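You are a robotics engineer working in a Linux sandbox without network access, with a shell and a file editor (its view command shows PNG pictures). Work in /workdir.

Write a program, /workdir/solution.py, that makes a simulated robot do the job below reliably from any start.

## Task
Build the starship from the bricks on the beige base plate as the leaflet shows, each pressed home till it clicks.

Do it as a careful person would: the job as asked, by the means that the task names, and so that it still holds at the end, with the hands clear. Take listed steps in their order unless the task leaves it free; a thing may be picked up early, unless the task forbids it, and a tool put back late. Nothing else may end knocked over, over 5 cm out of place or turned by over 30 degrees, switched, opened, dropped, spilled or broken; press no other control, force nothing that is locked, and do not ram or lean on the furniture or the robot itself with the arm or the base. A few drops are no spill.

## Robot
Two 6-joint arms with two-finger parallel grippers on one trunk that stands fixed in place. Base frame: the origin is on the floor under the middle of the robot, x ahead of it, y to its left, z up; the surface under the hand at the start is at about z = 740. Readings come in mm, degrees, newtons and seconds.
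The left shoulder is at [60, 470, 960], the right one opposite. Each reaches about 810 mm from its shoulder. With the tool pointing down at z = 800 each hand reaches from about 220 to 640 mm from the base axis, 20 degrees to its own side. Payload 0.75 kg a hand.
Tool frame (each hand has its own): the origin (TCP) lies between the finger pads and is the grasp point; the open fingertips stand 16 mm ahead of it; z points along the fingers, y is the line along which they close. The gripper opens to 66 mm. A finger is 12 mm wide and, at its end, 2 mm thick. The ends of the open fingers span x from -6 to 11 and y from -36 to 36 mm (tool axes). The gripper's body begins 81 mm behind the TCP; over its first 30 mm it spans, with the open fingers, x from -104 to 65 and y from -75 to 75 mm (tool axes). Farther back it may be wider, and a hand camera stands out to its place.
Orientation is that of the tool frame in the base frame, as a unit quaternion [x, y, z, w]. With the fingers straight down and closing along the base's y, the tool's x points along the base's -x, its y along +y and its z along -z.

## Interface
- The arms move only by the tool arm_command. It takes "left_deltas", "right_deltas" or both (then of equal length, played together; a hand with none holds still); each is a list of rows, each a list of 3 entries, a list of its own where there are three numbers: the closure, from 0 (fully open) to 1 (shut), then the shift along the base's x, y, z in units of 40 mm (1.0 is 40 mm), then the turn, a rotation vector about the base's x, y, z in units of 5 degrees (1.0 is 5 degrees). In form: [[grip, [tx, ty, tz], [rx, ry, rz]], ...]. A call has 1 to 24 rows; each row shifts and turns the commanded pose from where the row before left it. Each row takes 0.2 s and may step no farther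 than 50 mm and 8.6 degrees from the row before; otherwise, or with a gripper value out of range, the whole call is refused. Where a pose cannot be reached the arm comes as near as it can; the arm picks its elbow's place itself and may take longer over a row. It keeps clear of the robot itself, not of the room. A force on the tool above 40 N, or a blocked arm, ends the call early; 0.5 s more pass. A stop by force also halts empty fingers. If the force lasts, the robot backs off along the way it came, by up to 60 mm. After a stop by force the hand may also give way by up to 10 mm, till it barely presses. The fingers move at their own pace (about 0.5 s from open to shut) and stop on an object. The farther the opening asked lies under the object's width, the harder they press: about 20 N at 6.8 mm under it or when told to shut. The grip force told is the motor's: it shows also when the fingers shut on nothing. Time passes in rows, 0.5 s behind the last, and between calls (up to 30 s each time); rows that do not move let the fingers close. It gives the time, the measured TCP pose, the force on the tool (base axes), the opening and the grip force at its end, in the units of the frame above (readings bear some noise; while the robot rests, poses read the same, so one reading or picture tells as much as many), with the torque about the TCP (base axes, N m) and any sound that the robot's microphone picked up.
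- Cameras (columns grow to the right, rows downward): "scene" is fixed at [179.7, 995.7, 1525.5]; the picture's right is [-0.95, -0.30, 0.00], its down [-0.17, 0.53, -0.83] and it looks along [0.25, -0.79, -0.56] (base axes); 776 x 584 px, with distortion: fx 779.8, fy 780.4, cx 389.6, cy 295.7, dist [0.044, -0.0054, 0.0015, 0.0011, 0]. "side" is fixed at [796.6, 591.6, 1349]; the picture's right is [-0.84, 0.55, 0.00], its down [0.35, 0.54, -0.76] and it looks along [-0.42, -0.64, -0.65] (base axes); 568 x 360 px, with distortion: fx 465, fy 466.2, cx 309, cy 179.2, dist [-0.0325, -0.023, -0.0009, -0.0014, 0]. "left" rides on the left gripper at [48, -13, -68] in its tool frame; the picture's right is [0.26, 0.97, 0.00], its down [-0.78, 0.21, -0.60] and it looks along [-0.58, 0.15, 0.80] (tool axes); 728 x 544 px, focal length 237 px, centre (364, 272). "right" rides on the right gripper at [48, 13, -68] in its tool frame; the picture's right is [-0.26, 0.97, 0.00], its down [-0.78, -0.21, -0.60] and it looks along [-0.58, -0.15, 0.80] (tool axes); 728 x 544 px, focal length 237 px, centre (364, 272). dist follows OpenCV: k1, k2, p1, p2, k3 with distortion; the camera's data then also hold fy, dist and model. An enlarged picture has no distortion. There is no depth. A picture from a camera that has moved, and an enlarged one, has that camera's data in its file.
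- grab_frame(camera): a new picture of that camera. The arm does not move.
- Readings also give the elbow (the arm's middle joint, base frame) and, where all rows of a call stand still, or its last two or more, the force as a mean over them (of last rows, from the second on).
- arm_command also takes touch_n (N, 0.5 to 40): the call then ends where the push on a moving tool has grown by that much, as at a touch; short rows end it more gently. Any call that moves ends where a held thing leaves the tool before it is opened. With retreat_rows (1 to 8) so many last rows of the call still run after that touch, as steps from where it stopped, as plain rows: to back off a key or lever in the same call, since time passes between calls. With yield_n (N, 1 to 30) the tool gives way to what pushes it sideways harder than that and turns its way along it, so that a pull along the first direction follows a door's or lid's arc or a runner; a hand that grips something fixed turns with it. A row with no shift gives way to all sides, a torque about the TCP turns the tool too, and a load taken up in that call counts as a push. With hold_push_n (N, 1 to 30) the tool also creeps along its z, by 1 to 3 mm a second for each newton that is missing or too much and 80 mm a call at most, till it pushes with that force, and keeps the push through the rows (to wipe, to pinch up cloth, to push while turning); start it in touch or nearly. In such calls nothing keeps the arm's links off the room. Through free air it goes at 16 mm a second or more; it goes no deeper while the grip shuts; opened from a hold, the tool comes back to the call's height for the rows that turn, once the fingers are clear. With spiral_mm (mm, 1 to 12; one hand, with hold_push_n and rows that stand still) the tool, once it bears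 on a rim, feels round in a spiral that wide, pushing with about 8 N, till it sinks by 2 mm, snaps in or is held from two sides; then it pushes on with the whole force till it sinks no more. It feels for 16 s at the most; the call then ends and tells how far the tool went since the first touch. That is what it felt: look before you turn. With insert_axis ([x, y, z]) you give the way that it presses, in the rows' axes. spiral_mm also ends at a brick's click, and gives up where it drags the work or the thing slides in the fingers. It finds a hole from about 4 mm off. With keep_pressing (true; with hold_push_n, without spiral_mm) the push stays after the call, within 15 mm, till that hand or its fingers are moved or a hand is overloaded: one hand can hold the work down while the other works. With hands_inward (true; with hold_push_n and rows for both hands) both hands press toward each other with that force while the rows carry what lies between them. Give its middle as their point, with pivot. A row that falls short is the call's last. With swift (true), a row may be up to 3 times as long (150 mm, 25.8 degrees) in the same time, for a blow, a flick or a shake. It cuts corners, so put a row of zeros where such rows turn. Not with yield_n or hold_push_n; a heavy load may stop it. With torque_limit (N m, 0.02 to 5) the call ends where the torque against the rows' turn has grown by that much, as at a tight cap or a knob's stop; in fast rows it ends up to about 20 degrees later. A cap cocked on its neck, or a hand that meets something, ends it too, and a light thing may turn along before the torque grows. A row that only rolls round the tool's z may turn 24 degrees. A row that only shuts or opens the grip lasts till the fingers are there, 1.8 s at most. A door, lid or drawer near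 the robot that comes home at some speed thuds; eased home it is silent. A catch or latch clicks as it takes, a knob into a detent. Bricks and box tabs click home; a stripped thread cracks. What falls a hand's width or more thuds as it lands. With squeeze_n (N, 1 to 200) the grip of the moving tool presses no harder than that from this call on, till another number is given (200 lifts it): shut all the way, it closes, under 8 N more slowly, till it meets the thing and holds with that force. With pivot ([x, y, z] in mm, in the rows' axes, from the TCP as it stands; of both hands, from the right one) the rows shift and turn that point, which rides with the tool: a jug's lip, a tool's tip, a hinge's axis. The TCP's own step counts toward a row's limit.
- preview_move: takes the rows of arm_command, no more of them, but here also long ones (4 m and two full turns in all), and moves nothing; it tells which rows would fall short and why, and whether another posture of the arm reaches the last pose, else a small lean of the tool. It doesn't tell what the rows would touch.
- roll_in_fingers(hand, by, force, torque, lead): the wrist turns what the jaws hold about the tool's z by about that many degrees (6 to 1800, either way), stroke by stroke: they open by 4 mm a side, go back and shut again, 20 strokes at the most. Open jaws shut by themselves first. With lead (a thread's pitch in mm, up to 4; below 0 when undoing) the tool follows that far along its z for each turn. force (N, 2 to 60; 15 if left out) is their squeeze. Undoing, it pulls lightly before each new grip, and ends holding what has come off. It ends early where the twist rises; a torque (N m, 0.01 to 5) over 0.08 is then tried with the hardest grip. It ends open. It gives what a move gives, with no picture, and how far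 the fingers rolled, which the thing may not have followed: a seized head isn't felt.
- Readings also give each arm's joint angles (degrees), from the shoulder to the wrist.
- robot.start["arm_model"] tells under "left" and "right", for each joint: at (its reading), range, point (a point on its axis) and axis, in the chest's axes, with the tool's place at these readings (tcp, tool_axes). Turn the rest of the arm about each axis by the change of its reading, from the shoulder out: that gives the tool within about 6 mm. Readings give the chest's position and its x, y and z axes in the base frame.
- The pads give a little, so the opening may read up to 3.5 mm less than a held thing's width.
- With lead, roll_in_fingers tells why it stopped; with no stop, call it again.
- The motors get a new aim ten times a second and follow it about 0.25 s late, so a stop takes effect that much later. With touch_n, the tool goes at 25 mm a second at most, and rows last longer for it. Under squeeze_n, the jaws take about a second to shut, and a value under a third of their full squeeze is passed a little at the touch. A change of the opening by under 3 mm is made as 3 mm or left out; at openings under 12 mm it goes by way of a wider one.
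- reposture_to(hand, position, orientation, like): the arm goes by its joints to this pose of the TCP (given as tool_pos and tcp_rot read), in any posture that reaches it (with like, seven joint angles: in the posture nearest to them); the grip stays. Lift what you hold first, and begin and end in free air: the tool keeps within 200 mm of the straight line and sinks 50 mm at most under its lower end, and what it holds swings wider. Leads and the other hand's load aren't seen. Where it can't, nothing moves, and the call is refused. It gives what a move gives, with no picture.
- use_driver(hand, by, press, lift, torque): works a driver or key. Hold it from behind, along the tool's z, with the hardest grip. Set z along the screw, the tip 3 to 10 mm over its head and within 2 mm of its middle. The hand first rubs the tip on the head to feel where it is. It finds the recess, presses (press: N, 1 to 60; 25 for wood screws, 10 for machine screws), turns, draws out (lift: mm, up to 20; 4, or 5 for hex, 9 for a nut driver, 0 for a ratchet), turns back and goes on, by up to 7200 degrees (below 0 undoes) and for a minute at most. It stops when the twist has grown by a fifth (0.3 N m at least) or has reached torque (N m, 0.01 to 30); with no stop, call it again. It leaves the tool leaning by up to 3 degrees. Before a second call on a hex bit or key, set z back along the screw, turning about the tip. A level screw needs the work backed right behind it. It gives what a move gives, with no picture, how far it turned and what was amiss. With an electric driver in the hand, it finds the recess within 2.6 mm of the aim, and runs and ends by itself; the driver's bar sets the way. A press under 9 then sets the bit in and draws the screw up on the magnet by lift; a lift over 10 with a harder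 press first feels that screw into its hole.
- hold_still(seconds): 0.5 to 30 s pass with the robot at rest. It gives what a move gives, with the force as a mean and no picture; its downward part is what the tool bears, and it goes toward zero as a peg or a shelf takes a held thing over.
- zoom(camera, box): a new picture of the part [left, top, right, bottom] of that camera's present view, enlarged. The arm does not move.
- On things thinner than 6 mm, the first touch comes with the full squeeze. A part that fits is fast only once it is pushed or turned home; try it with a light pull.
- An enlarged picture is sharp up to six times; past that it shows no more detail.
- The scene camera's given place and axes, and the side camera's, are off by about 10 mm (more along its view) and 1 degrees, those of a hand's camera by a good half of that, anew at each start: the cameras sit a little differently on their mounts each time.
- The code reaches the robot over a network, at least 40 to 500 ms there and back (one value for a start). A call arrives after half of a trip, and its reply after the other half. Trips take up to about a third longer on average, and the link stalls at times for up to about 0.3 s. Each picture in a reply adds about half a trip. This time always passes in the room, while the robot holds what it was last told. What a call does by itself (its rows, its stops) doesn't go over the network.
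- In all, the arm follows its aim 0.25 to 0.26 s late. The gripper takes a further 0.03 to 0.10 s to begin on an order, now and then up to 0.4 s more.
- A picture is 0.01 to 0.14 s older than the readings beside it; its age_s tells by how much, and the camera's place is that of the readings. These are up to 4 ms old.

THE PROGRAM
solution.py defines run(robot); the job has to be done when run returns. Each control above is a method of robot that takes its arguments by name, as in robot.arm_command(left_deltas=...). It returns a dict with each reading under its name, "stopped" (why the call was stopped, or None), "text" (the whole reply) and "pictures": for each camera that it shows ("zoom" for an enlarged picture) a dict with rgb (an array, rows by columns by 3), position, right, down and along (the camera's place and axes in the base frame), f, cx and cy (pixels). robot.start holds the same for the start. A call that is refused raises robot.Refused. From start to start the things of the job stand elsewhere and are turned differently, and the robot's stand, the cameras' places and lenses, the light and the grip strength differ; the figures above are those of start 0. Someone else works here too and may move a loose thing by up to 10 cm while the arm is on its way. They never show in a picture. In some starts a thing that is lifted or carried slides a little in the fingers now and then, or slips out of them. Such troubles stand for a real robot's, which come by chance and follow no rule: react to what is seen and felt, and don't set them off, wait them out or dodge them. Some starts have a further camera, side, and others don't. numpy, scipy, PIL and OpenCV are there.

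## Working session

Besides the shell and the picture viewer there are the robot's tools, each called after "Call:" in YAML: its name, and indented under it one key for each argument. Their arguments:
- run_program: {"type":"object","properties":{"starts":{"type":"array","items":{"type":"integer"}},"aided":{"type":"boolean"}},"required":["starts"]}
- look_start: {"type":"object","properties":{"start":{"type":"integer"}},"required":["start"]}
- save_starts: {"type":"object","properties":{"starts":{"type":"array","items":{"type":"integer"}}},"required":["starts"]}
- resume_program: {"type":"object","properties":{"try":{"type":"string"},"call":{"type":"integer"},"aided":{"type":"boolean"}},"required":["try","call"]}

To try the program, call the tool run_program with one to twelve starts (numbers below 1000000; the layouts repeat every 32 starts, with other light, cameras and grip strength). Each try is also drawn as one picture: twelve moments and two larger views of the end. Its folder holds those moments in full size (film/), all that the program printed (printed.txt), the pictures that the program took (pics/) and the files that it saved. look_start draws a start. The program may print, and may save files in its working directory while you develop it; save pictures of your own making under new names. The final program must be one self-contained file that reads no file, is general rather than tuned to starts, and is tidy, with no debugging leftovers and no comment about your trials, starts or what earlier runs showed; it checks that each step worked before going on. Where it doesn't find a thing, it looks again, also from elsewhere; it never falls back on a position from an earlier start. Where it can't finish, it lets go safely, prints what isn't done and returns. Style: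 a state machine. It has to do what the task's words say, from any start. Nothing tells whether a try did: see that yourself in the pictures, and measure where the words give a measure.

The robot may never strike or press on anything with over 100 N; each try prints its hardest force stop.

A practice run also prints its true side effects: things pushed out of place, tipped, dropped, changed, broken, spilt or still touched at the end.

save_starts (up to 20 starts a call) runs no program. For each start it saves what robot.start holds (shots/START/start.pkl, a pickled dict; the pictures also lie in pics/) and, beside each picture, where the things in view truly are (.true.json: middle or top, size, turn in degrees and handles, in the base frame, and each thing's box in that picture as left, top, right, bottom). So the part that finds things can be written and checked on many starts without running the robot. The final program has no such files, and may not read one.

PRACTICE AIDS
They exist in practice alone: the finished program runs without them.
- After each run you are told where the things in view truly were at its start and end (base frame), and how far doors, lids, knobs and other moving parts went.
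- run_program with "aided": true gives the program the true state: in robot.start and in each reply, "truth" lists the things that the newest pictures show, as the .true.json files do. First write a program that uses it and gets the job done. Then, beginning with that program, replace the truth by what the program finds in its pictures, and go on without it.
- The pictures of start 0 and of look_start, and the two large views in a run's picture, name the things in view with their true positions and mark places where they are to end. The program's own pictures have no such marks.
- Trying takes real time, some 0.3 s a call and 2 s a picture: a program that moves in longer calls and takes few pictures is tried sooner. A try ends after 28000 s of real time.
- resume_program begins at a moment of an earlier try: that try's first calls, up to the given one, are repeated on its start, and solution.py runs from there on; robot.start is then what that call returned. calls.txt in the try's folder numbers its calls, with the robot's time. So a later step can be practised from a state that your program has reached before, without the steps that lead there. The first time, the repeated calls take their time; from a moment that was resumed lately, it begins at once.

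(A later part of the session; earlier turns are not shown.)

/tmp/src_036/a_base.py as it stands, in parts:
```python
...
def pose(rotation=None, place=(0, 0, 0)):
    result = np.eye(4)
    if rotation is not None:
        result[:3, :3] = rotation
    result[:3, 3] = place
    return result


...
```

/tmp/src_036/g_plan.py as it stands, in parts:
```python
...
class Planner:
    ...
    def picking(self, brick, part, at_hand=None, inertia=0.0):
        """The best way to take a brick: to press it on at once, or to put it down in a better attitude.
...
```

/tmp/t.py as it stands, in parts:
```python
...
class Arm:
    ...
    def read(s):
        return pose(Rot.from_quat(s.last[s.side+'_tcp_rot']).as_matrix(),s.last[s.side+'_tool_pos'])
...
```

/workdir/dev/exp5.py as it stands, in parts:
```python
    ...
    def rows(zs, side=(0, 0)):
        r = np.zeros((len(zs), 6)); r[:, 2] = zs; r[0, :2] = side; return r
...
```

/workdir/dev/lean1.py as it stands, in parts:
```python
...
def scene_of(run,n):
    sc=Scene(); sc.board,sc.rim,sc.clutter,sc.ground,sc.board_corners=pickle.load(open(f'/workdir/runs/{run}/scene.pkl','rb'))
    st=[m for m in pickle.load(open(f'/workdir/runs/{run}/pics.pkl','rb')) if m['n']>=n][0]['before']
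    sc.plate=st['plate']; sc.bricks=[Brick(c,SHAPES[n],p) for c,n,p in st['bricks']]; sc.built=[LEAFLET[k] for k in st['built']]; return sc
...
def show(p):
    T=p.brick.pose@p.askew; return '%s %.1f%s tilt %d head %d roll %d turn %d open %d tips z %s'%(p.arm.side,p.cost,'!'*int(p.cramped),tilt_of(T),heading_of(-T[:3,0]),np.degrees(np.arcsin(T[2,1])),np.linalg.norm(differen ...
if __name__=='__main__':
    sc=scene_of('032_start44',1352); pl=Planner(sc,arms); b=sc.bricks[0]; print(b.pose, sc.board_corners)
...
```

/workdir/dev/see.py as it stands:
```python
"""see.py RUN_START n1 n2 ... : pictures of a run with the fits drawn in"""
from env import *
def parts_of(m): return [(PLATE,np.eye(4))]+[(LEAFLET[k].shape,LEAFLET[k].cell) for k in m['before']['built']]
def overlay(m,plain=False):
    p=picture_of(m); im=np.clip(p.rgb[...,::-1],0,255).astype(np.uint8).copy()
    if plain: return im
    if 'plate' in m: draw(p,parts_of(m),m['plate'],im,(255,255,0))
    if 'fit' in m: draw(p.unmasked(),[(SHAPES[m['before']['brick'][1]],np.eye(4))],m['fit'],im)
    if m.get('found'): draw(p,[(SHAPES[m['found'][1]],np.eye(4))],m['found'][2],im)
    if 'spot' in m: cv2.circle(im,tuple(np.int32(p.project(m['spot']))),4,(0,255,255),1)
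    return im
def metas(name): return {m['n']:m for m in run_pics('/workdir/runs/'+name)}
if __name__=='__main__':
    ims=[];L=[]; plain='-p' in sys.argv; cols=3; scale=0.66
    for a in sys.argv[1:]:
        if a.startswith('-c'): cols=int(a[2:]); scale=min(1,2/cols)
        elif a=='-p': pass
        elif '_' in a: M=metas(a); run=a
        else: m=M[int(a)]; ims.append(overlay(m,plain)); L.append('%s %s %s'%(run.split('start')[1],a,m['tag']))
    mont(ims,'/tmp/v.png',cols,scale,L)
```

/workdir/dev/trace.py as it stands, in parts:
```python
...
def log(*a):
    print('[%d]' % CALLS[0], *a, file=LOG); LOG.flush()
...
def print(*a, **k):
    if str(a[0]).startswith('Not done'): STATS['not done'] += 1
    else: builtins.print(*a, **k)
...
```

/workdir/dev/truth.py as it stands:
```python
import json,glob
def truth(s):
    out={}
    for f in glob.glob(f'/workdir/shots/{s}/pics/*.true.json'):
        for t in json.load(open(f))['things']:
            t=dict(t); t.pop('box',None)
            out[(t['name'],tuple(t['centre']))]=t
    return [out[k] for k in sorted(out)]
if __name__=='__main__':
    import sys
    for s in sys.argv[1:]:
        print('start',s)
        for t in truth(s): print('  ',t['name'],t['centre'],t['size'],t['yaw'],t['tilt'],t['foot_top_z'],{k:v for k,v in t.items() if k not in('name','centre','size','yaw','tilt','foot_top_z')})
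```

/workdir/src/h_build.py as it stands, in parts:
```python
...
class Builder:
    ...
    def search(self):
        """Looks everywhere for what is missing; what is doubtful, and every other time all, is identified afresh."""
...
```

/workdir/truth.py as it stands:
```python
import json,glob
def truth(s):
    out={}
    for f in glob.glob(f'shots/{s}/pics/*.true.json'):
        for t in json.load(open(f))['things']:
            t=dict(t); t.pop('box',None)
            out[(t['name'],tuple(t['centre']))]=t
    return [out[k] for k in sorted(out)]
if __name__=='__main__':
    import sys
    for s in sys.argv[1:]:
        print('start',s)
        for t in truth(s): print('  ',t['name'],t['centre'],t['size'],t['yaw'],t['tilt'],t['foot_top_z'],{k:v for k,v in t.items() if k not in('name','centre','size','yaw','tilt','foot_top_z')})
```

```bash
cd /workdir; awk -F'[][]' '$2>=1292 && $2<=1316' runs/036_start77/log.txt | cut -c1-170 | grep -v "travel miss"; echo; awk -F'[][]' '$2>=1386 && $2<=1460' runs/036_start77/log.txt | cut -c1-170 | grep -v "travel miss"; echo ======66; awk -F'[][]' '$2>=1686 && $2<=1790' runs/036_start66/log.txt | cut -c1-170 | grep -v "travel miss"; echo =====112; awk -F'[][]' '$2>=1540 && $2<=1700' runs/036_start112/log.txt | cut -c1-190 | grep -v "travel miss"
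```

```text
[1292] INJECT drop red 2x2 slope at [ -7.6 -26.   52.8] built 16
[1293] DROPPED t=1881 
[1295] LOST t=1884 
[1296]      resync
[1299]    find_plate True [ 0.  -0.1  0.6 -0.   0.1  0. ]
[1299] SURVEY t=1889 [-0.5 -0.3  0.5 -0.1  1.4 -2.4] [ 0.2 -0.2  0.3  1.1 -1.2 -3.5]
[1301] IDENTIFY t=1894 
[1303]    id 1303 [457. -55. 758.] none 4.3s
[1305]    id 1305 [457. -88. 758.] none 4.7s
[1307]    id 1307 [501. -29. 758.] none 5.1s
[1309]    id 1309 [497. -97. 758.] none 4.8s
[1311]    id 1311 [505. -69. 759.] none 4.4s
[1311] CHOOSE t=1926 built 16, loose 2 drift [ 4.4 -6.1  2.5]
[1311] INSPECT t=1926 red 2x2 slope for 12 at [617. 134. 748.]: left cost 40.6 tilt 40 heading -69 twist 14 opening 23
[1315]    id 1315 [617. 134. 748.] red 2x2 slope 0.81 [ 0.5 -0.8  0.6] down [-0. -1.  0.] 1.8s
[1315] GRASP t=1941 red 2x2 slope for 12 at [618. 133. 748.]: left cost 40.7 tilt 39 heading -69 twist 14 opening 23 corr [-0.3  0.7  0.6]

[1386]    verify   out [0.13 0.11] h 0.59 rot [ 0.9 -1.7  0.3] mid h 0.66 mis 0.31 b 0.89 pl 0.73 0.78 [1.2 1.2 0.  0.1] Fz -3.8
[1386] ACCEPT t=2051 {'click': 1, 'pop': 0}
[1386] CHOOSE t=2051 built 17, loose 1 drift [ 5.3 -4.8  2.2]
[1386] SEARCH t=2051 
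[1388]    find_plate True [ 0.5 -0.6  0.4  0.  -0.1  0.1]
[1388] SURVEY t=2055 [-0.5 -0.3  0.5 -0.1  1.4 -2.4] [ 0.2 -0.2  0.3  1.1 -1.2 -3.5]
[1413] IDENTIFY t=2098 
[1416]    id 1416 [ 427. -101.  758.] none 4.7s
[1418]    id 1418 [460. -54. 758.] none 4.3s
[1420]    id 1420 [458. -87. 758.] none 4.8s
[1422]    id 1422 [503. -29. 758.] none 5.6s
[1424]    id 1424 [498. -96. 758.] none 5.3s
[1426]    id 1426 [ 343. -353.  754.] none 4.2s
[1430]    id 1430 [337. 281. 754.] none 4.4s
[1434]    id 1434 [ 605. -350.  754.] none 4.2s
[1436]    id 1436 [ 716. -250.  754.] none 4.3s
[1440]    id 1440 [571. 297. 746.] none 4.6s
[1444]    id 1444 [ 558. -489.  754.] none 3.7s
[1446]    id 1446 [ 575. -608.  754.] none 3.9s
[1450]    id 1450 [601. 281. 754.] none 1.3s
[1454]    id 1454 [ 469. -477.  754.] none 3.6s
[1456]    id 1456 [ 367. -492.  754.] none 3.3s
[1460]    id 1460 [671. 171. 754.] none 3.9s
======66
[1686]    close 200 14.8 24.2 t=3226.6 width 15.8 axis [0. 1. 0.]
[1688]    hold True 0.77 [ 0.6  0.1  1.5 -0.6 -0.9  0.7] y 0.08 w 14.8 23.9
[1688]    setting_down 19.7 [440.  53. 773.] tilt 20 heading -30
[1688]    corners [(-1, -1), (1, 1), (-1, 1)] tilt 24 heading -24 bearing -42 J [ 46.  52.  60. -11.  48.  28.] away [0. 0.]
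[1689] INJECT drop white 2x3 slope at [ 25.3 -17.7  51.6] built 18
[1690] DROPPED t=3235 
[1692] LOST t=3239 
[1693]      resync
[1696]    find_plate True [-0.3  0.6  0.5  0.  -0.2  0.1]
[1696] SURVEY t=3245 [-0.1  0.   0.1  0.1 -2.7 -0.4] [ 1.   0.2 -0.2 -2.4 -3.2  6.1]
[1697]      resync
[1700] IDENTIFY t=3256 
[1702]    id 1702 [495.  54. 758.] none 4.8s
[1704]    id 1704 [562.   1. 758.] none 4.0s
[1706]    id 1706 [557.   5. 759.] none 4.4s
[1706] CHOOSE t=3276 built 18, loose 0 drift [-3.8  1.3  1.1]
[1706] SEARCH t=3276 
[1708]    find_plate True [-0.3  0.1 -0.2 -0.   0.   0. ]
[1708] SURVEY t=3284 [-0.1  0.   0.1  0.1 -2.7 -0.4] [ 1.   0.2 -0.2 -2.4 -3.2  6.1]
[1733] IDENTIFY t=3339 
[1735]    id 1735 [562.   1. 758.] none 5.1s
[1737]    id 1737 [ 403. -305.  754.] none 3.9s
[1739]    id 1739 [ 663. -304.  754.] none 3.8s
[1743]    id 1743 [400. 327. 754.] none 4.0s
[1745]    id 1745 [661. 327. 754.] none 3.9s
[1749]    id 1749 [ 666. -633.  754.] none 4.1s
[1753]    id 1753 [689. 656. 754.] none 4.0s
[1757]    id 1757 [ 424. -447.  754.] none 3.7s
[1759]    id 1759 [ 623. -440.  754.] none 3.4s
[1761]    id 1761 [ 627. -455.  754.] none 3.8s
[1763]    id 1763 [ 529. -429.  754.] none 3.6s
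[1765]    id 1765 [ 711. -680.  746.] none 3.7s
[1767]    id 1767 [ 410. -539.  754.] none 3.5s
[1771]    id 1771 [450. 475. 754.] none 3.5s
[1775]    id 1775 [ 595. -305.  754.] none 3.5s
[1777]    id 1777 [ 720. -635.  746.] none 4.0s
[1781]    id 1781 [543.  75. 787.] none 4.0s
[1783]    id 1783 [509.   3. 787.] none 4.9s
[1785]    id 1785 [548.  29. 787.] none 4.5s
[1787]    id 1787 [526.  39. 788.] none 5.1s
[1789]    id 1789 [495.  10. 779.] none 4.1s
=====112
[1540]      resync
[1543]    id 1543 [608. -34. 752.] white 2x3 slope 0.74 [ 0.8  1.8 -1.2] down [-0.4 -0.5 -0.8] 1.2s
[1543] GRASP t=2906 white 2x3 slope for 13 at [608. -33. 752.]: right cost 126.0! tilt 31 heading -14 twist 63 opening 45 corr [ 0.9  0.3 -0.9]
[1554]    settle False 5 [ 0.6  1.3 -1.9 -0.3 -1.3 -2.2]
[1555]    close 6 0.0 3.2 t=2926.0 width 15.8 axis [ 0. -1.  0.]
[1555] MISSED t=2926 
[1558]    id 1558 [608. -33. 752.] white 2x3 slope 0.76 [10.2 13.9 -8. ] down [-0. -0. -1.] 2.1s
[1558] CHOOSE t=2929 built 18, loose 1 drift [ 6.5 22.2 -1.4]
[1558] INSPECT t=2929 white 2x3 slope for 13 at [618. -19. 745.]: right cost 114.7! tilt 50 heading 56 twist 45 opening 41
[1559]      resync
[1562]    id 1562 [618. -19. 745.] white 2x3 slope 0.81 [-0.5  1.4 -0.7] down [-0. -0. -1.] 1.3s
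[1562] GRASP t=2941 white 2x3 slope for 13 at [616. -19. 745.]: right cost 113.6! tilt 49 heading 57 twist 45 opening 41 corr [ 0.8  1.1 -0.7]
[1573]    settle False 5 [-0.7  0.5 -6.9  3.1  1.6  2.6]
[1574]    close 6 4.1 8.1 t=2961.5 width 15.8 axis [0. 1. 0.]
[1574] MISSED t=2961 
[1577]    id 1577 [616. -19. 745.] white 2x3 slope 0.69 [-1.6  0.8 -0.5] down [-0. -0. -1.] 3.9s
[1577] CHOOSE t=2965 built 18, loose 1 drift [ 6.5 22.2 -1.4]
[1577] INSPECT t=2965 white 2x3 slope for 13 at [614. -18. 745.]: right cost 115.8! tilt 49 heading 52 twist 45 opening 41
[1579]    id 1579 [614. -18. 745.] none 3.8s
[1579] LOST t=2972 
[1581]    find_plate True [-1.3 -0.6  0.6 -0.2  0.1 -0.1]
[1581] SURVEY t=2980 [ 1.2  0.6 -0.6 -2.9  0.2  2. ] [ 1.4  0.7 -0.7 -4.8  1.2  2. ]
[1583] IDENTIFY t=2986 
[1585]    id 1585 [425. -42. 759.] none 5.0s
[1587]    id 1587 [440. -58. 759.] none 4.9s
[1589]    id 1589 [476. -64. 759.] none 1.1s
[1591]    id 1591 [614. -18. 746.] white 2x3 slope 0.72 [ 1.  -0.1 -1. ] down [-0. -0. -1.] 1.2s
[1591] CHOOSE t=3011 built 18, loose 1 drift [ 5.2 21.7 -1.4]
[1591] INSPECT t=3011 white 2x3 slope for 13 at [615. -19. 745.]: right cost 124.1! tilt 50 heading 52 twist 45 opening 41
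[1593]    id 1593 [615. -19. 745.] none 4.0s
[1593] LOST t=3016 
[1595]    find_plate True [ 0.2  0.  -0.   0.   0.   0. ]
[1595] SURVEY t=3025 [ 1.2  0.6 -0.6 -2.9  0.2  2. ] [ 1.4  0.7 -0.7 -4.8  1.2  2. ]
[1597] IDENTIFY t=3030 
[1599]    id 1599 [425. -43. 759.] none 4.3s
[1601]    id 1601 [441. -61. 759.] none 4.3s
[1603]    id 1603 [476. -64. 759.] none 1.2s
[1605]    id 1605 [615. -19. 746.] white 2x3 slope 0.75 [ 0.2  0.4 -1.1] down [-0. -0. -1.] 1.2s
[1605] CHOOSE t=3054 built 18, loose 1 drift [ 5.4 21.7 -1.4]
[1605] INSPECT t=3054 white 2x3 slope for 13 at [615. -19. 745.]: right cost 132.0! tilt 50 heading 52 twist 45 opening 41
[1607]    id 1607 [615. -19. 745.] white 2x3 slope 0.70 [-0.7  0.8 -0.4] down [-0. -0. -1.] 4.0s
[1607] GRASP t=3060 white 2x3 slope for 13 at [614. -18. 745.]: right cost 131.1! tilt 49 heading 52 twist 45 opening 41 corr [ 0.5  0.5 -0.4]
[1618]    settle False 5 [-0.8  1.  -6.7  2.5  0.3  2. ]
[1619]    close 6 0.0 0.6 t=3083.0 width 15.8 axis [0. 1. 0.]
[1619] MISSED t=3083 
[1622]    id 1622 [614. -18. 745.] none 3.8s
[1622] LOST t=3086 
[1624]    find_plate True [-3.2  1.  -0.  -0.  -0.1  0.4]
[1624] SURVEY t=3094 [ 1.2  0.6 -0.6 -2.9  0.2  2. ] [ 1.4  0.7 -0.7 -4.8  1.2  2. ]
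[1626] IDENTIFY t=3100 
[1628]    id 1628 [422. -43. 759.] none 4.2s
[1630]    id 1630 [437. -58. 759.] none 4.4s
[1632]    id 1632 [473. -65. 759.] none 1.0s
[1634]    id 1634 [614. -18. 746.] none 4.0s
[1636]    id 1636 [669. -37. 754.] none 4.1s
[1638]    id 1638 [ 674. -120.  754.] none 1.2s
[1638] CHOOSE t=3138 built 18, loose 0 drift [ 2.2 22.7 -1.1]
[1638] SEARCH t=3138 
[1640]    find_plate True [ 0.  -0.1 -0.1  0.   0.  -0.1]
[1640] SURVEY t=3143 [ 1.2  0.6 -0.6 -2.9  0.2  2. ] [ 1.4  0.7 -0.7 -4.8  1.2  2. ]
[1665] IDENTIFY t=3195 
[1668]    id 1668 [422. -40. 759.] none 5.3s
[1670]    id 1670 [438. -59. 759.] none 4.6s
[1672]    id 1672 [473. -63. 759.] none 1.3s
[1676]    id 1676 [595. 278. 754.] none 4.3s
[1680]    id 1680 [ 336. -361.  754.] none 4.1s
[1684]    id 1684 [333. 277. 754.] none 4.4s
[1688]    id 1688 [ 596. -361.  754.] none 4.5s
[1692]    id 1692 [670. 603. 754.] none 4.0s
[1694]    id 1694 [455.  27. 754.] none 4.3s
[1698]    id 1698 [ 671. -118.  754.] none 4.2s
[1700]    id 1700 [667. -35. 754.] none 1.3s
```

```bash
cd /workdir; cat src/e_finding.py
```

```text
# ---------------------------------------------------------------------------
# Finding the plate and the bricks
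# ---------------------------------------------------------------------------

TABLE_Z, BOARD_Z = 740.0, 749.0
PLATE_Z = BOARD_Z + PLATE_THICKNESS
PLATE_CORNERS = box_corners((-62, -62, 0), (62, 62, 10))


def levelled(plate):
    return pose(turn(Z * heading_of(plate[:3, 0])), (*plate[:2, 3], PLATE_Z))


def from_above(picture, low, high, height, scale):
    """A map of the part of a level plane between two corners; columns run along x and rows along y."""
    size = tuple(int(n) for n in np.subtract(high, low) * scale)
    eye = np.r_[low, height - 1000.0]
    flat = Picture(np.zeros((size[1], size[0], 3), np.float32), 1000.0 * scale, (0, 0), pose(None, eye))
    grid = flat.on_level(np.dstack(np.meshgrid(np.arange(size[0]), np.arange(size[1]))), height)
    pixels = np.float32(picture.project(grid))
    flat.rgb = cv2.remap(np.float32(picture.rgb), pixels, None, cv2.INTER_LINEAR, borderMode=cv2.BORDER_REPLICATE)
    flat.free = cv2.remap(picture.free, pixels, None, cv2.INTER_NEAREST)
    return flat


def disc(diameter):
    return cv2.getStructuringElement(cv2.MORPH_ELLIPSE, (int(diameter) | 1,) * 2)


def is_green(rgb):
    return (rgb[..., 1] > 1.12 * rgb[..., 0] + 3) & (rgb[..., 1] > rgb[..., 2])


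def spot_plate(picture):
    """The plate's rough pose, as the large bright patch on the green board; None if there is none."""
    flat = from_above(picture, (200, -500), (800, 500), PLATE_Z, 1.0)
    smooth = cv2.GaussianBlur(flat.rgb, (0, 0), 1.5)
    red, green, blue = cv2.split(smooth)
    board = cv2.morphologyEx(flat.free & is_green(smooth), cv2.MORPH_OPEN, disc(9))
    if not board.any():
        return None
    within = cv2.fillConvexPoly(np.zeros_like(board), cv2.convexHull(cv2.findNonZero(board)), 1)
    patch = within & flat.free & np.uint8((red > 0.9 * green) & (red > 1.1 * blue) & (red > 90))
    patch = cv2.morphologyEx(cv2.morphologyEx(patch, cv2.MORPH_CLOSE, disc(5)), cv2.MORPH_OPEN, disc(35))
    outlines = cv2.findContours(patch, cv2.RETR_EXTERNAL, cv2.CHAIN_APPROX_NONE)[0]
    for outline in sorted(outlines, key=lambda o: abs(cv2.contourArea(o) - 4 * PLATE_HALF ** 2))[:1]:
        middle, sides, angle = cv2.minAreaRect(outline)
        if 80 < min(sides) and max(sides) < 150:
            return pose(turn(Z * angle), flat.on_level(middle, PLATE_Z))
    return None


def swung(view, where, shift):
    """The pose swung about the eye, so that it moves by so many pixels in the view."""
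    rotation = turn_onto(view.ray(view.centre), view.ray(view.centre + shift))
    return pose(rotation, view.eye - rotation @ view.eye) @ where


def track_plate(picture, parts, guess, swing=7.5):
    """Finds the plate by the grid of its studs, after it has slid by less than half a stud."""
    scale = 2.5
    view = picture.overhead(guess, 68, scale)
    maps = EdgeMaps(view, 1, int(PITCH / 2 * scale) + 1, toll=0.15)
    points, tangents, weights, detail, owner = visible_edges(view.unmasked(), parts, guess)
    points, tangents, weights = (column[detail & (owner == 0)] for column in (points, tangents, weights))
    grids = []
    for yaw in np.arange(-swing, swing + 0.1, 1.5):
        turned = guess @ pose(turn(Z * yaw))
        score, shift = maps.best_shift(apply(turned, points), tangents @ turned[:3, :3].T, weights)
        grids.append((score, guess @ pose(turn(Z * yaw), (shift[0] / scale, -shift[1] / scale, 0))))
    grids.sort(key=lambda grid: -grid[0])
    best = Fit(guess)
    for _, where in grids[:3]:
        fit = fit_pose(picture, parts, where, [2] * 3 + [1.5] * 3, [1.0, 0.8, 0.8, 0.6, 0.4])
        best = max(best, fit, key=lambda fit: fit.share)
        if best.share > 0.75:
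            break
    return best


def count_studs(picture, parts, fit, guess, doubt=0.03):
    """Moves a fit by whole studs to where the plate's edges, and the guess, agree best with it."""
    fits = {(0, 0): fit}

    def worth(move):
        if move not in fits:
            fits[move] = rate_pose(picture, parts, fit.pose @ pose(None, (PITCH * move[0], PITCH * move[1], 0)))
        return fits[move].score - doubt * np.square(difference(fits[move].pose, guess)[:2]).sum()

    move = (0, 0)
    for _ in range(5):
        move = max([(move[0] + a, move[1] + b) for a, b in ((0, 0), (1, 0), (-1, 0), (0, 1), (0, -1))], key=worth)
    return fit_pose(picture, parts, fits[move].pose, [2] * 3 + [1.5] * 3, [0.6, 0.4])


def search_plate(picture, parts, guess, reach):
    """Finds the plate by its outline, within so many mm and about a third as many degrees of a guess."""
    scale = min(1.6, 70 / reach)
    view = picture.aimed(guess[:3, 3], 85 + reach, scale)
    maps, found = EdgeMaps(view, 3, int(reach * scale)), []
    for yaw, lift in itertools.product(np.arange(-int(reach / 8), int(reach / 8) + 1) * 2.5, (-0.3, 0, 0.3)):
        where = nudged(guess, np.r_[lift * reach * unit(view.eye - guess[:3, 3]), 0, 0, yaw])
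        points, tangents, weights, _, _ = visible_edges(view.unmasked(), parts, where, details=False)
        score, shift = maps.best_shift(apply(where, points), tangents @ where[:3, :3].T, weights)
        found.append((score, swung(view, where, shift)))
    best, loose = Fit(guess), [20] * 3 + [4] * 3
    for _, where in sorted(found, key=lambda entry: -entry[0])[:3]:
        where = fit_pose(picture, parts, where, loose, [4, 2.5, 1.5], details=False).pose
        fit = fit_pose(picture, parts, where, loose, [2.5, 1.5, 1.0, 0.6, 0.4])
        if fit.share < 0.7:
            fit = max(fit, track_plate(picture, parts, where, 3.0), key=lambda f: f.score)
        best = max(best, count_studs(picture, parts, fit, where), key=lambda f: f.score)
        if best.share > 0.6 and best.outline > 0.7:
            break
    return best


def resting_downs(shape):
    """The directions, in a brick's frame, that point down when it rests on a level surface; upright first."""
    if shape.form == "slope":
        return [-Z, Y, -Y, -X, unit((HEIGHT - LIP + STUD_HEIGHT, 0, (shape.length - 1) * PITCH + 1.5))]
    return [-Z, Z, Y] + [X] * (shape.length > 2)


def near_downs(shape, down):
    """The way of resting that is nearest to a direction in the brick's frame, and the next one if it is near too."""
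    downs = {"slope": resting_downs(shape), "round": [Z, -Z, unit(down * (1, 1, 0))], "box": [X, Y, Z, -X, -Y, -Z]}
    first, second = sorted(downs[shape.form], key=lambda d: -d @ down)[:2]
    return [first, second] if second @ down > 0.5 else [first]


def roll_out(shape, downs):
    """What points down, in its own frame, once a brick that is let go with these pointing down has come to rest."""
    spokes = shape.extremes - shape.mass_centre
    for _ in range(45):
        lowest = spokes[(downs @ spokes.T).argmax(-1)]
        downs = unit(downs - 0.05 * unit(lowest - downs * dot(lowest, downs)[..., None]))
    return downs


def rotations_of(shape, downs, leans=(np.eye(3),), step=10):
    for down, lean in itertools.product(downs, leans):
        full = 360 // shape.symmetry if abs(down[2]) > 0.999 else 360
        for yaw in range(0, full, step):
            yield lean @ turn(Z * yaw) @ turn_onto(down, -Z)


class Matcher:
    """Tries shapes in many attitudes on the part of a picture around a spot."""
    LEANS = [turn(turn(Z * direction) @ X * angle) for angle, step in ((17, 45), (33, 30)) for direction in range(0, 360, step)]

    def __init__(self, picture, spot, reach, others):
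        """others: the bricks, as (shape, pose), that are known already."""
        scale = min(2.2, picture.scale_at(spot), 36 / reach)
        self.others = [(s, where, 0.0) for s, where in others if np.linalg.norm(where[:3, 3] - spot) < 50 + reach]
        beside = [apply(where, s.corners) for s, where, _ in self.others
                  if np.linalg.norm(where[:2, 3] - spot[:2]) > s.high[0] + 2]
        self.spot, self.view = spot, picture.aimed(spot, 30 + reach, scale).without(beside, 0.0)
        self.maps = EdgeMaps(self.view, 2, int(reach * scale))
        self.fine = picture.aimed(spot, 32 + reach, min(7.0, picture.scale_at(spot)))
        self.waiting, self.fits = {}, {}

    def offer(self, shape, rotations):
        for rotation in rotations:
            where = pose(rotation, self.spot)
            points, tangents, weights, _ = shape.edges(apply(inverse(where), self.view.eye))
            score, shift = self.maps.best_shift(apply(where, points), tangents @ rotation.T, weights)
            self.waiting.setdefault(shape, []).append((score, swung(self.view, where, shift)))

    def refine(self, shape, where, reaches=(1.8, 1.2, 0.8, 0.5, 0.4)):
        fit = fit_pose(self.fine, [(shape, np.eye(4))], where, [6] * 3 + [8] * 3, reaches, self.others)
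        if any(other.contains(apply(inverse(at), fit.pose[:3, 3]), 1.0) or shape.contains(apply(inverse(fit.pose), at[:3, 3]), 1.0)
               for other, at, _ in self.others):
            fit = Fit(where)
        self.fits[shape] = max(self.fits.get(shape, fit), fit, key=lambda f: f.score)
        return fit

    def take_offers(self, shape, count):
        offers = sorted(self.waiting[shape], key=lambda offer: -offer[0])
        self.waiting[shape] = offers[count:]
        for _, where in offers[:count]:
            self.refine(shape, where)

    def leader(self):
        return max(self.fits, key=lambda shape: self.fits[shape].score)

    def extend(self, short):
        """A fit may cover only a part of a longer brick, so the longer ones are tried from its ends."""
        where = self.fits[short].pose
        for shape, yaw in itertools.product(SHAPES.values(), range(0, 360, 90 if short.length == 2 else 180)):
            if shape.length > short.length:
                self.refine(shape, where @ pose(turn(Z * yaw)) @ pose(None, X * (shape.length - short.length) * PITCH / 2))

    def search(self, leaning):
        """Tries all bricks lying flat; if need be then the given ones leaning, first upright and then any way up."""
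        for shapes, downs, leans, keep in ((SHAPES.values(), slice(None), [np.eye(3)], 4),
                                           (leaning, slice(1), self.LEANS, 8), (leaning, slice(1, None), self.LEANS, 12)):
            for shape in shapes:
                self.offer(shape, rotations_of(shape, resting_downs(shape)[downs], leans, 10 if keep < 12 else 15))
                self.take_offers(shape, keep)
            shape = self.leader()
            self.take_offers(shape, 4 if self.fits[shape].sure else 16)
            self.refine(shape, self.fits[shape].pose, (1.2, 0.8, 0.8, 0.5, 0.4))
            if self.fits[shape].share > 0.5:
                self.extend(shape)
            shape = self.leader()
            fit = self.fits[shape]
            if fit.sure or fit.share < 0.3 or not leaning:
                break
        return shape, fit


def calibrate_joints(arms, views, plate):
    """Sets the arms' joint offsets so that all views (arm, joints, plate as seen) agree on one level plate.

    Returns the plate's pose and each view's misfit in mm.
    """
    def plate_of(values):
        return pose(turn(Z * values[-1]), (*values[-3:-1], PLATE_Z))

    def misfits(values):
        rows = []
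        for arm, joints, seen in views:
            offsets = values[6 * arms.index(arm):][:6]
            rows.append(difference(arm.chain.tool(joints + offsets) @ arm.mount @ seen, plate_of(values)))
        return np.array(rows) * [1, 1, 1, 3, 3, 3]

    start = np.r_[np.ravel([arm.offsets for arm in arms]), plate[:2, 3], heading_of(plate[:3, 0])]
    values = least_squares(lambda v: np.r_[misfits(v).ravel(), v[:-3] / 2.5], start, loss="soft_l1", f_scale=2.0).x
    for k, arm in enumerate(arms):
        arm.offsets = values[6 * k:6 * k + 6]
    return plate_of(values), np.linalg.norm(misfits(values), axis=1)
```

```bash
cd /workdir/dev; python3 see.py -c4 036_start77 1299 1307 1388 1422; cp /tmp/v.png /tmp/a.png; python3 see.py -c4 036_start66 1696 1704 1706 1735; cp /tmp/v.png /tmp/b.png; python3 see.py -c4 036_start112 1543 1562 1579 1634; cp /tmp/v.png /tmp/c.png; python3 -c "
import cv2,numpy as np
ims=[cv2.imread('/tmp/%s.png'%k) for k in 'abc']; w=max(i.shape[1] for i in ims)
cv2.imwrite('/tmp/v.png',np.vstack([np.pad(i,((0,0),(0,w-i.shape[1]),(0,0))) for i in ims]))"
```

```text
(no output)
```

View /tmp/v.png

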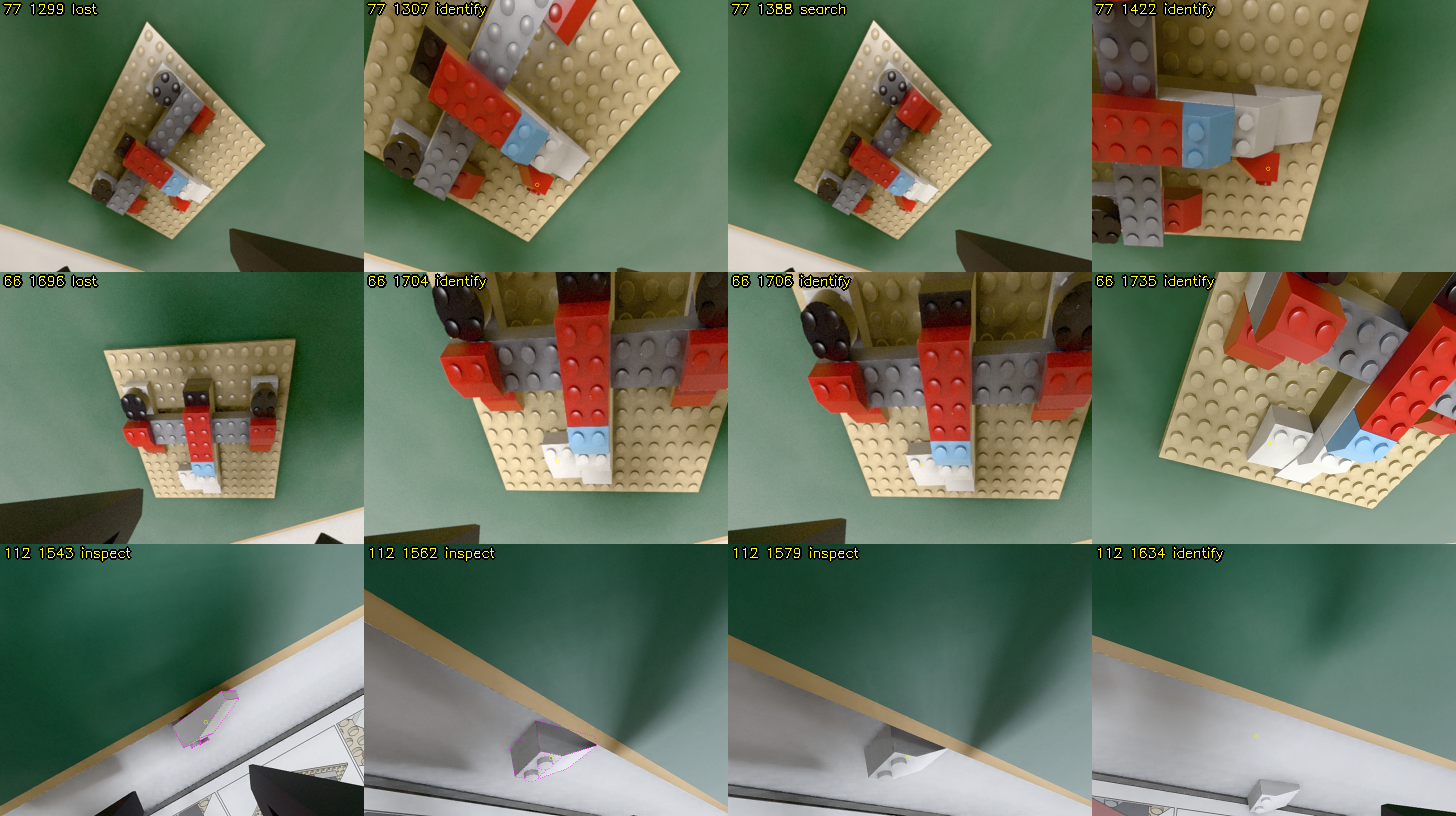

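```bash
cd /workdir; grep "id .*white 2x3 slope" runs/036_start112/log.txt | cut -c1-150 | head; python3 truth.py 16 | grep -i -E "two-by-three|leaflet|easel|board|mat|stand|sheet" | cut -c1-200; awk -F'[][]' '$2>=1180 && $2<=1225 || $2>=1364 && $2<=1403' runs/036_start112/log.txt | cut -c1-190 | grep -v "travel miss"; ls runs | grep -E "start(16|48|80|112)$"
```

```text
[72]    id 72 [ 369. -299.  754.] white 2x3 slope 0.84 [ 7.3 -2.3  0.8] down [ 0. -0. -1.] 1.6s
[114]    id 114 [612. -45. 746.] white 2x3 slope 0.89 [-3.  11.3  6. ] down [-0.4 -0.5 -0.8] 1.9s
[290]    id 290 [ 376. -301.  754.] white 2x3 slope 0.81 [-1.3  1.2  1. ] down [ 0. -0. -1.] 1.2s
[1543]    id 1543 [608. -34. 752.] white 2x3 slope 0.74 [ 0.8  1.8 -1.2] down [-0.4 -0.5 -0.8] 1.2s
[1558]    id 1558 [608. -33. 752.] white 2x3 slope 0.76 [10.2 13.9 -8. ] down [-0. -0. -1.] 2.1s
[1562]    id 1562 [618. -19. 745.] white 2x3 slope 0.81 [-0.5  1.4 -0.7] down [-0. -0. -1.] 1.3s
[1577]    id 1577 [616. -19. 745.] white 2x3 slope 0.69 [-1.6  0.8 -0.5] down [-0. -0. -1.] 3.9s
[1591]    id 1591 [614. -18. 746.] white 2x3 slope 0.72 [ 1.  -0.1 -1. ] down [-0. -0. -1.] 1.2s
[1605]    id 1605 [615. -19. 746.] white 2x3 slope 0.75 [ 0.2  0.4 -1.1] down [-0. -0. -1.] 1.2s
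[1607]    id 1607 [615. -19. 745.] white 2x3 slope 0.70 [-0.7  0.8 -0.4] down [-0. -0. -1.] 4.0s
   white two-by-three brick [600.0, -189.0, 755.0] [24.0, 16.0, 11.0] -121.0 0 [749.0, 760.0] {}
   white two-by-three sloped brick [377.0, -298.0, 755.0] [24.0, 16.0, 11.0] -21.0 0 [749.0, 760.0] {}
[1183]    id 1183 [553. 173. 754.] blue 2x2 slope 0.84 [ 2.  -0.7 -0.4] down [-0.  0. -1.] 1.5s
[1183] GRASP t=2202 blue 2x2 slope for 11 at [555. 172. 754.]: left cost 12.2 tilt 10 heading -73 twist 0 opening 24 corr [ 0.1 -0.2 -0.4]
[1191]    settle True 2 [ 0.3  0.3 -0.6 -1.2  0.8  0.5]
[1192]    close 6 15.4 7.9 t=2216.7 width 15.8 axis [0. 1. 0.]
[1193]    close 200 14.6 31.9 t=2218.4 width 15.8 axis [0. 1. 0.]
[1195]    hold True 0.94 [ 0.3 -0.   0.6  1.5 -1.  -0.6] y -0.04 w 14.6 32.2
[1195]    setting_down 14.2 [384.  16. 771.] tilt 5 heading 14
[1195] SET_DOWN t=2220 
[1195]    setting_down 14.2 [384.  16. 771.] tilt 5 heading 14
[1197]      STOPPED stopped in row 1 (left hand): the held thing left the tool; the commanded pose is now the measured one
[1197]      text stopped in row 1 (left hand): the held thing left the tool; the commanded pose is now the measured one
[1197] DROPPED t=2229 
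[1199] LOST t=2233 
[1200]      resync
[1205]    find_plate True [-0.2  0.2  0.4 -0.2  0.1 -0.1]
[1205] SURVEY t=2245 [ 1.2  0.6 -0.6 -2.9  0.2  2. ] [ 1.4  0.7 -0.7 -4.8  1.2  2. ]
[1209] IDENTIFY t=2257 
[1212]    id 1212 [422. -52. 759.] none 5.0s
[1214]    id 1214 [438. -71. 759.] none 4.9s
[1216]    id 1216 [472. -76. 759.] none 1.2s
[1220]    id 1220 [381.  15. 754.] blue 2x2 slope 0.94 [ 2.5 -0.3 -0.5] down [0.6 0.  0.8] 1.3s
[1220] CHOOSE t=2292 built 15, loose 4 drift [ 3.1 13.  -0.4]
[1220] INSPECT t=2292 blue 2x2 slope for 11 at [384.  15. 753.]: left cost 38.0 tilt -35 heading 43 twist 29 opening 33
[1223]    id 1223 [384.  15. 753.] blue 2x2 slope 0.92 [-0.1  1.2  0.2] down [0.6 0.  0.8] 1.3s
[1223] GRASP t=2302 blue 2x2 slope for 11 at [384.  16. 753.]: left cost 37.9 tilt -35 heading 43 twist 29 opening 33 corr [ 0.  -0.   0.2]
[1366]    id 1366 [618. 132. 745.] red 2x2 slope 0.79 [ 2.4  0.8 -2.4] down [-0. -0. -1.] 1.4s
[1366] GRASP t=2560 red 2x2 slope for 12 at [618. 132. 745.]: left cost 35.8 tilt 34 heading 5 twist 45 opening 41 corr [ 2.3  0.7 -2.4]
[1372]    settle True 0 [ 0.5  0.1 -0.7  0.1  0.  -0.1]
[1373]    close 6 15.6 6.0 t=2575.9 width 15.8 axis [ 0. -1.  0.]
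[1374]    close 200 13.7 32.3 t=2577.2 width 15.8 axis [ 0. -1.  0.]
[1375] DROPPED t=2579 
[1377] LOST t=2584 
[1377] SURVEY t=2584 [ 1.2  0.6 -0.6 -2.9  0.2  2. ] [ 1.4  0.7 -0.7 -4.8  1.2  2. ]
[1379] IDENTIFY t=2587 
[1381]    id 1381 [622. 130. 746.] red 2x2 slope 0.88 [ 7.8 -9.2 -5.2] down [-0. -0. -1.] 1.2s
[1381] CHOOSE t=2591 built 17, loose 2 drift [ 7.  16.7 -0.3]
[1381] INSPECT t=2591 red 2x2 slope for 12 at [629. 121. 740.]: left cost 82.2! tilt 29 heading -31 twist 0 opening 24
[1383]    id 1383 [629. 121. 740.] red 2x2 slope 0.88 [-0.4  0.4  1.4] down [ 0. -0. -1.] 1.5s
[1383] GRASP t=2596 red 2x2 slope for 12 at [629. 121. 742.]: left cost 82.0! tilt 30 heading -31 twist 0 opening 24 corr [0. 0. 0.]
[1389]    settle True 0 [-0.5 -0.2 -0.4 -0.2  0.2  0.2]
[1390]    close 6 15.6 6.6 t=2608.7 width 15.8 axis [-1.  0.  0.]
[1391]    close 200 14.9 32.1 t=2610.0 width 15.8 axis [-1.  0.  0.]
[1393]    hold True 0.90 [-0.   0.3  0.1  0.2 -0.  -0. ] y 0.25 w 14.9 31.6
[1393]    setting_down 19.7 [462.  52. 769.] tilt 25 heading 0
[1393] SET_DOWN t=2612 
[1393]    setting_down 19.7 [462.  52. 769.] tilt 25 heading 0
[1398]    id 1398 [467.  52. 754.] red 2x2 slope 0.85 [-0.6  0.1  0.3] down [ 0. -0. -1.] 1.4s
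[1398] CHOOSE t=2624 built 17, loose 2 drift [ 7.  16.7 -0.3]
[1398] INSPECT t=2624 red 2x2 slope for 12 at [467.  52. 754.]: left cost 9.5 tilt 19 heading -90 twist 0 opening 24
[1401]    id 1401 [467.  52. 754.] red 2x2 slope 0.91 [-0.3 -0.3  0.4] down [-0.  0. -1.] 1.4s
[1401] GRASP t=2633 red 2x2 slope for 12 at [466.  51. 754.]: left cost 9.6 tilt 20 heading -90 twist 0 opening 24 corr [-0.1  0.3  0.4]
036_start112
```

```bash
cd /workdir; ls runs/036_start112 runs/036_start112/film; cat runs/036_start112/*.txt | grep -v "^\[" | grep -i -E "truth|true|start|moved|sloped" | head -20 | cut -c1-300
```

```text
runs/036_start112:
calls.txt
film
film.png
log.txt
moves.pkl
pics
pics.pkl
printed.txt
scene.pkl
snaps.pkl
solution.py

runs/036_start112/film:
00_0s.png
01_82s.png
02_182s.png
03_358s.png
04_680s.png
05_935s.png
06_1280s.png
07_1760s.png
08_2402s.png
09_2805s.png
10_3281s.png
11_3770s.png
```

```bash
cd /workdir/dev; cat > hard1.py <<'E'
"""For each layout: the scene at the first choose of its latest run, and the picking costs of its bricks."""
from lean1 import *
import glob,os,re
def first_scenes():
    out={}
    for d in sorted(glob.glob('/workdir/runs/0*_start*')):
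        run=os.path.basename(d)
        if not all(os.path.exists(d+'/'+f) for f in ('scene.pkl','pics.pkl','log.txt')): continue
        m=re.search(r'\[(\d+)\] CHOOSE t=\S+ built 0, loose (\d+)',open(d+'/log.txt').read())
        if m and int(m[2])>=19 and int(run[:3])>=21: out[int(run.split('start')[1])%32]=(run,int(m[1])+1)
    return out
if __name__=='__main__':
    S=first_scenes(); print('no scene for',[k for k in range(32) if k not in S]); scenes={}
    for k in sorted(S):
        try: sc=scene_of(*S[k])
        except Exception as e: print(k,S[k],'ERR',repr(e)); continue
        pl=Planner(sc,arms); rows=[]
        for b in sc.bricks:
            if np.linalg.norm(b.pose[:3,3]-min(arms,key=lambda a:np.linalg.norm(b.pose[:3,3]-a.chain.shoulder)).chain.shoulder)<660 and b.pose[2,2]>0.99 and b.pose[2,3]>750: continue
            p=pl.picking(b,None)
            if p.cost>32: rows.append('     %s %s %s down %s: %s'%(b.colour,b.shape.name,b.pose[:3,3].round(),(-b.pose[2,:3]).round(1),show(p).split(' tips')[0]))
        print(k,S[k]); print('\n'.join(rows)) if rows else None
E
timeout 560 python3 hard1.py
```

```text
no scene for [19, 30, 31]
0 ('035_start64', 102)
     blue 2x2 slope [638. 147. 744.] down [ 0.6 -0.   0.8]: left 46.7 tilt 34 head -65 roll 0 turn 14 open 28
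1 ('032_start33', 135)
     white 2x3 slope [600.  14. 754.] down [ 0. -0. -1.]: left 33.7 tilt 39 head -33 roll 0 turn 45 open 41
2 ('036_start66', 105)
     red 2x2 slope [615. -18. 754.] down [ 0. -0. -1.]: right 39.6 tilt 44 head 40 roll 0 turn 29 open 33
3 ('036_start99', 126)
4 ('035_start68', 98)
     white 2x3 slope [624. 142. 749.] down [-0.  -0.6 -0.8]: left 34.7 tilt 25 head 1 roll 0 turn 0 open 32
5 ('028_start5', 94)
6 ('028_start6', 94)
7 ('036_start103', 97)
     red 2x2 slope [628.  19. 748.] down [-1. -0.  0.]: left 68.9 tilt 45 head -47 roll 0 turn 14 open 23
     blue 2x2 slope [641. 220. 744.] down [ 0.6 -0.   0.8]: left 42.6 tilt 29 head -62 roll 0 turn 14 open 28
8 ('036_start104', 102)
9 ('032_start41', 103)
     red 2x2 slope [ 334. -248.  744.] down [ 0.6 -0.   0.8]: right 39.9 tilt -30 head -97 roll 0 turn 0 open 24
10 ('036_start106', 93)
11 ('035_start75', 103)
12 ('035_start76', 104)
13 ('036_start77', 105)
     dark grey 2x4 [634.  72. 746.] down [ 0. -0.  1.]: left 56.3 tilt 39 head -44 roll 0 turn 45 open 41
     red 2x2 slope [617. 134. 748.] down [ 0. -1. -0.]: left 40.4 tilt 40 head -69 roll 0 turn 14 open 23
14 ('028_start14', 95)
15 ('035_start79', 104)
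     white 2x4 [306.  -2. 747.] down [ 0. -0.  1.]: right 35.0 tilt 0 head 87 roll 0 turn 0 open 24
16 ('036_start112', 115)
     white 2x3 slope [608. -34. 752.] down [-0.4 -0.5 -0.8]: right 109.8! tilt 29 head -11 roll 19 turn 63 open 45
17 ('036_start113', 99)
     red 2x4 [641.  30. 754.] down [ 0. -0. -1.]: left inf tilt -35 head 35 roll 0 turn 0 open 24
18 ('035_start82', 97)
20 ('035_start84', 108)
21 ('035_start85', 190)
22 ('032_start54', 92)
23 ('036_start119', 101)
24 ('028_start24', 94)
25 ('036_start121', 93)
26 ('035_start90', 110)
     white 2x2 slope [638. 259. 748.] down [-0.  1.  0.]: left 40.6 tilt 14 head 21 roll 0 turn 14 open 28
     black round [501. 281. 746.] down [ 0.  0. -1.]: left 61.8! tilt 0 head 3 roll 0 turn 0 open 24
27 ('036_start123', 97)
     dark grey 2x4 [619. -58. 751.] down [ 0.3  0.2 -0.9]: right 36.1 tilt 33 head 10 roll 9 turn 46 open 42
     red 2x2 slope [623. 104. 748.] down [ 0.  1. -0.]: left 53.1 tilt 39 head -67 roll 0 turn 0 open 20
28 ('035_start92', 97)
29 ('036_start125', 97)
```

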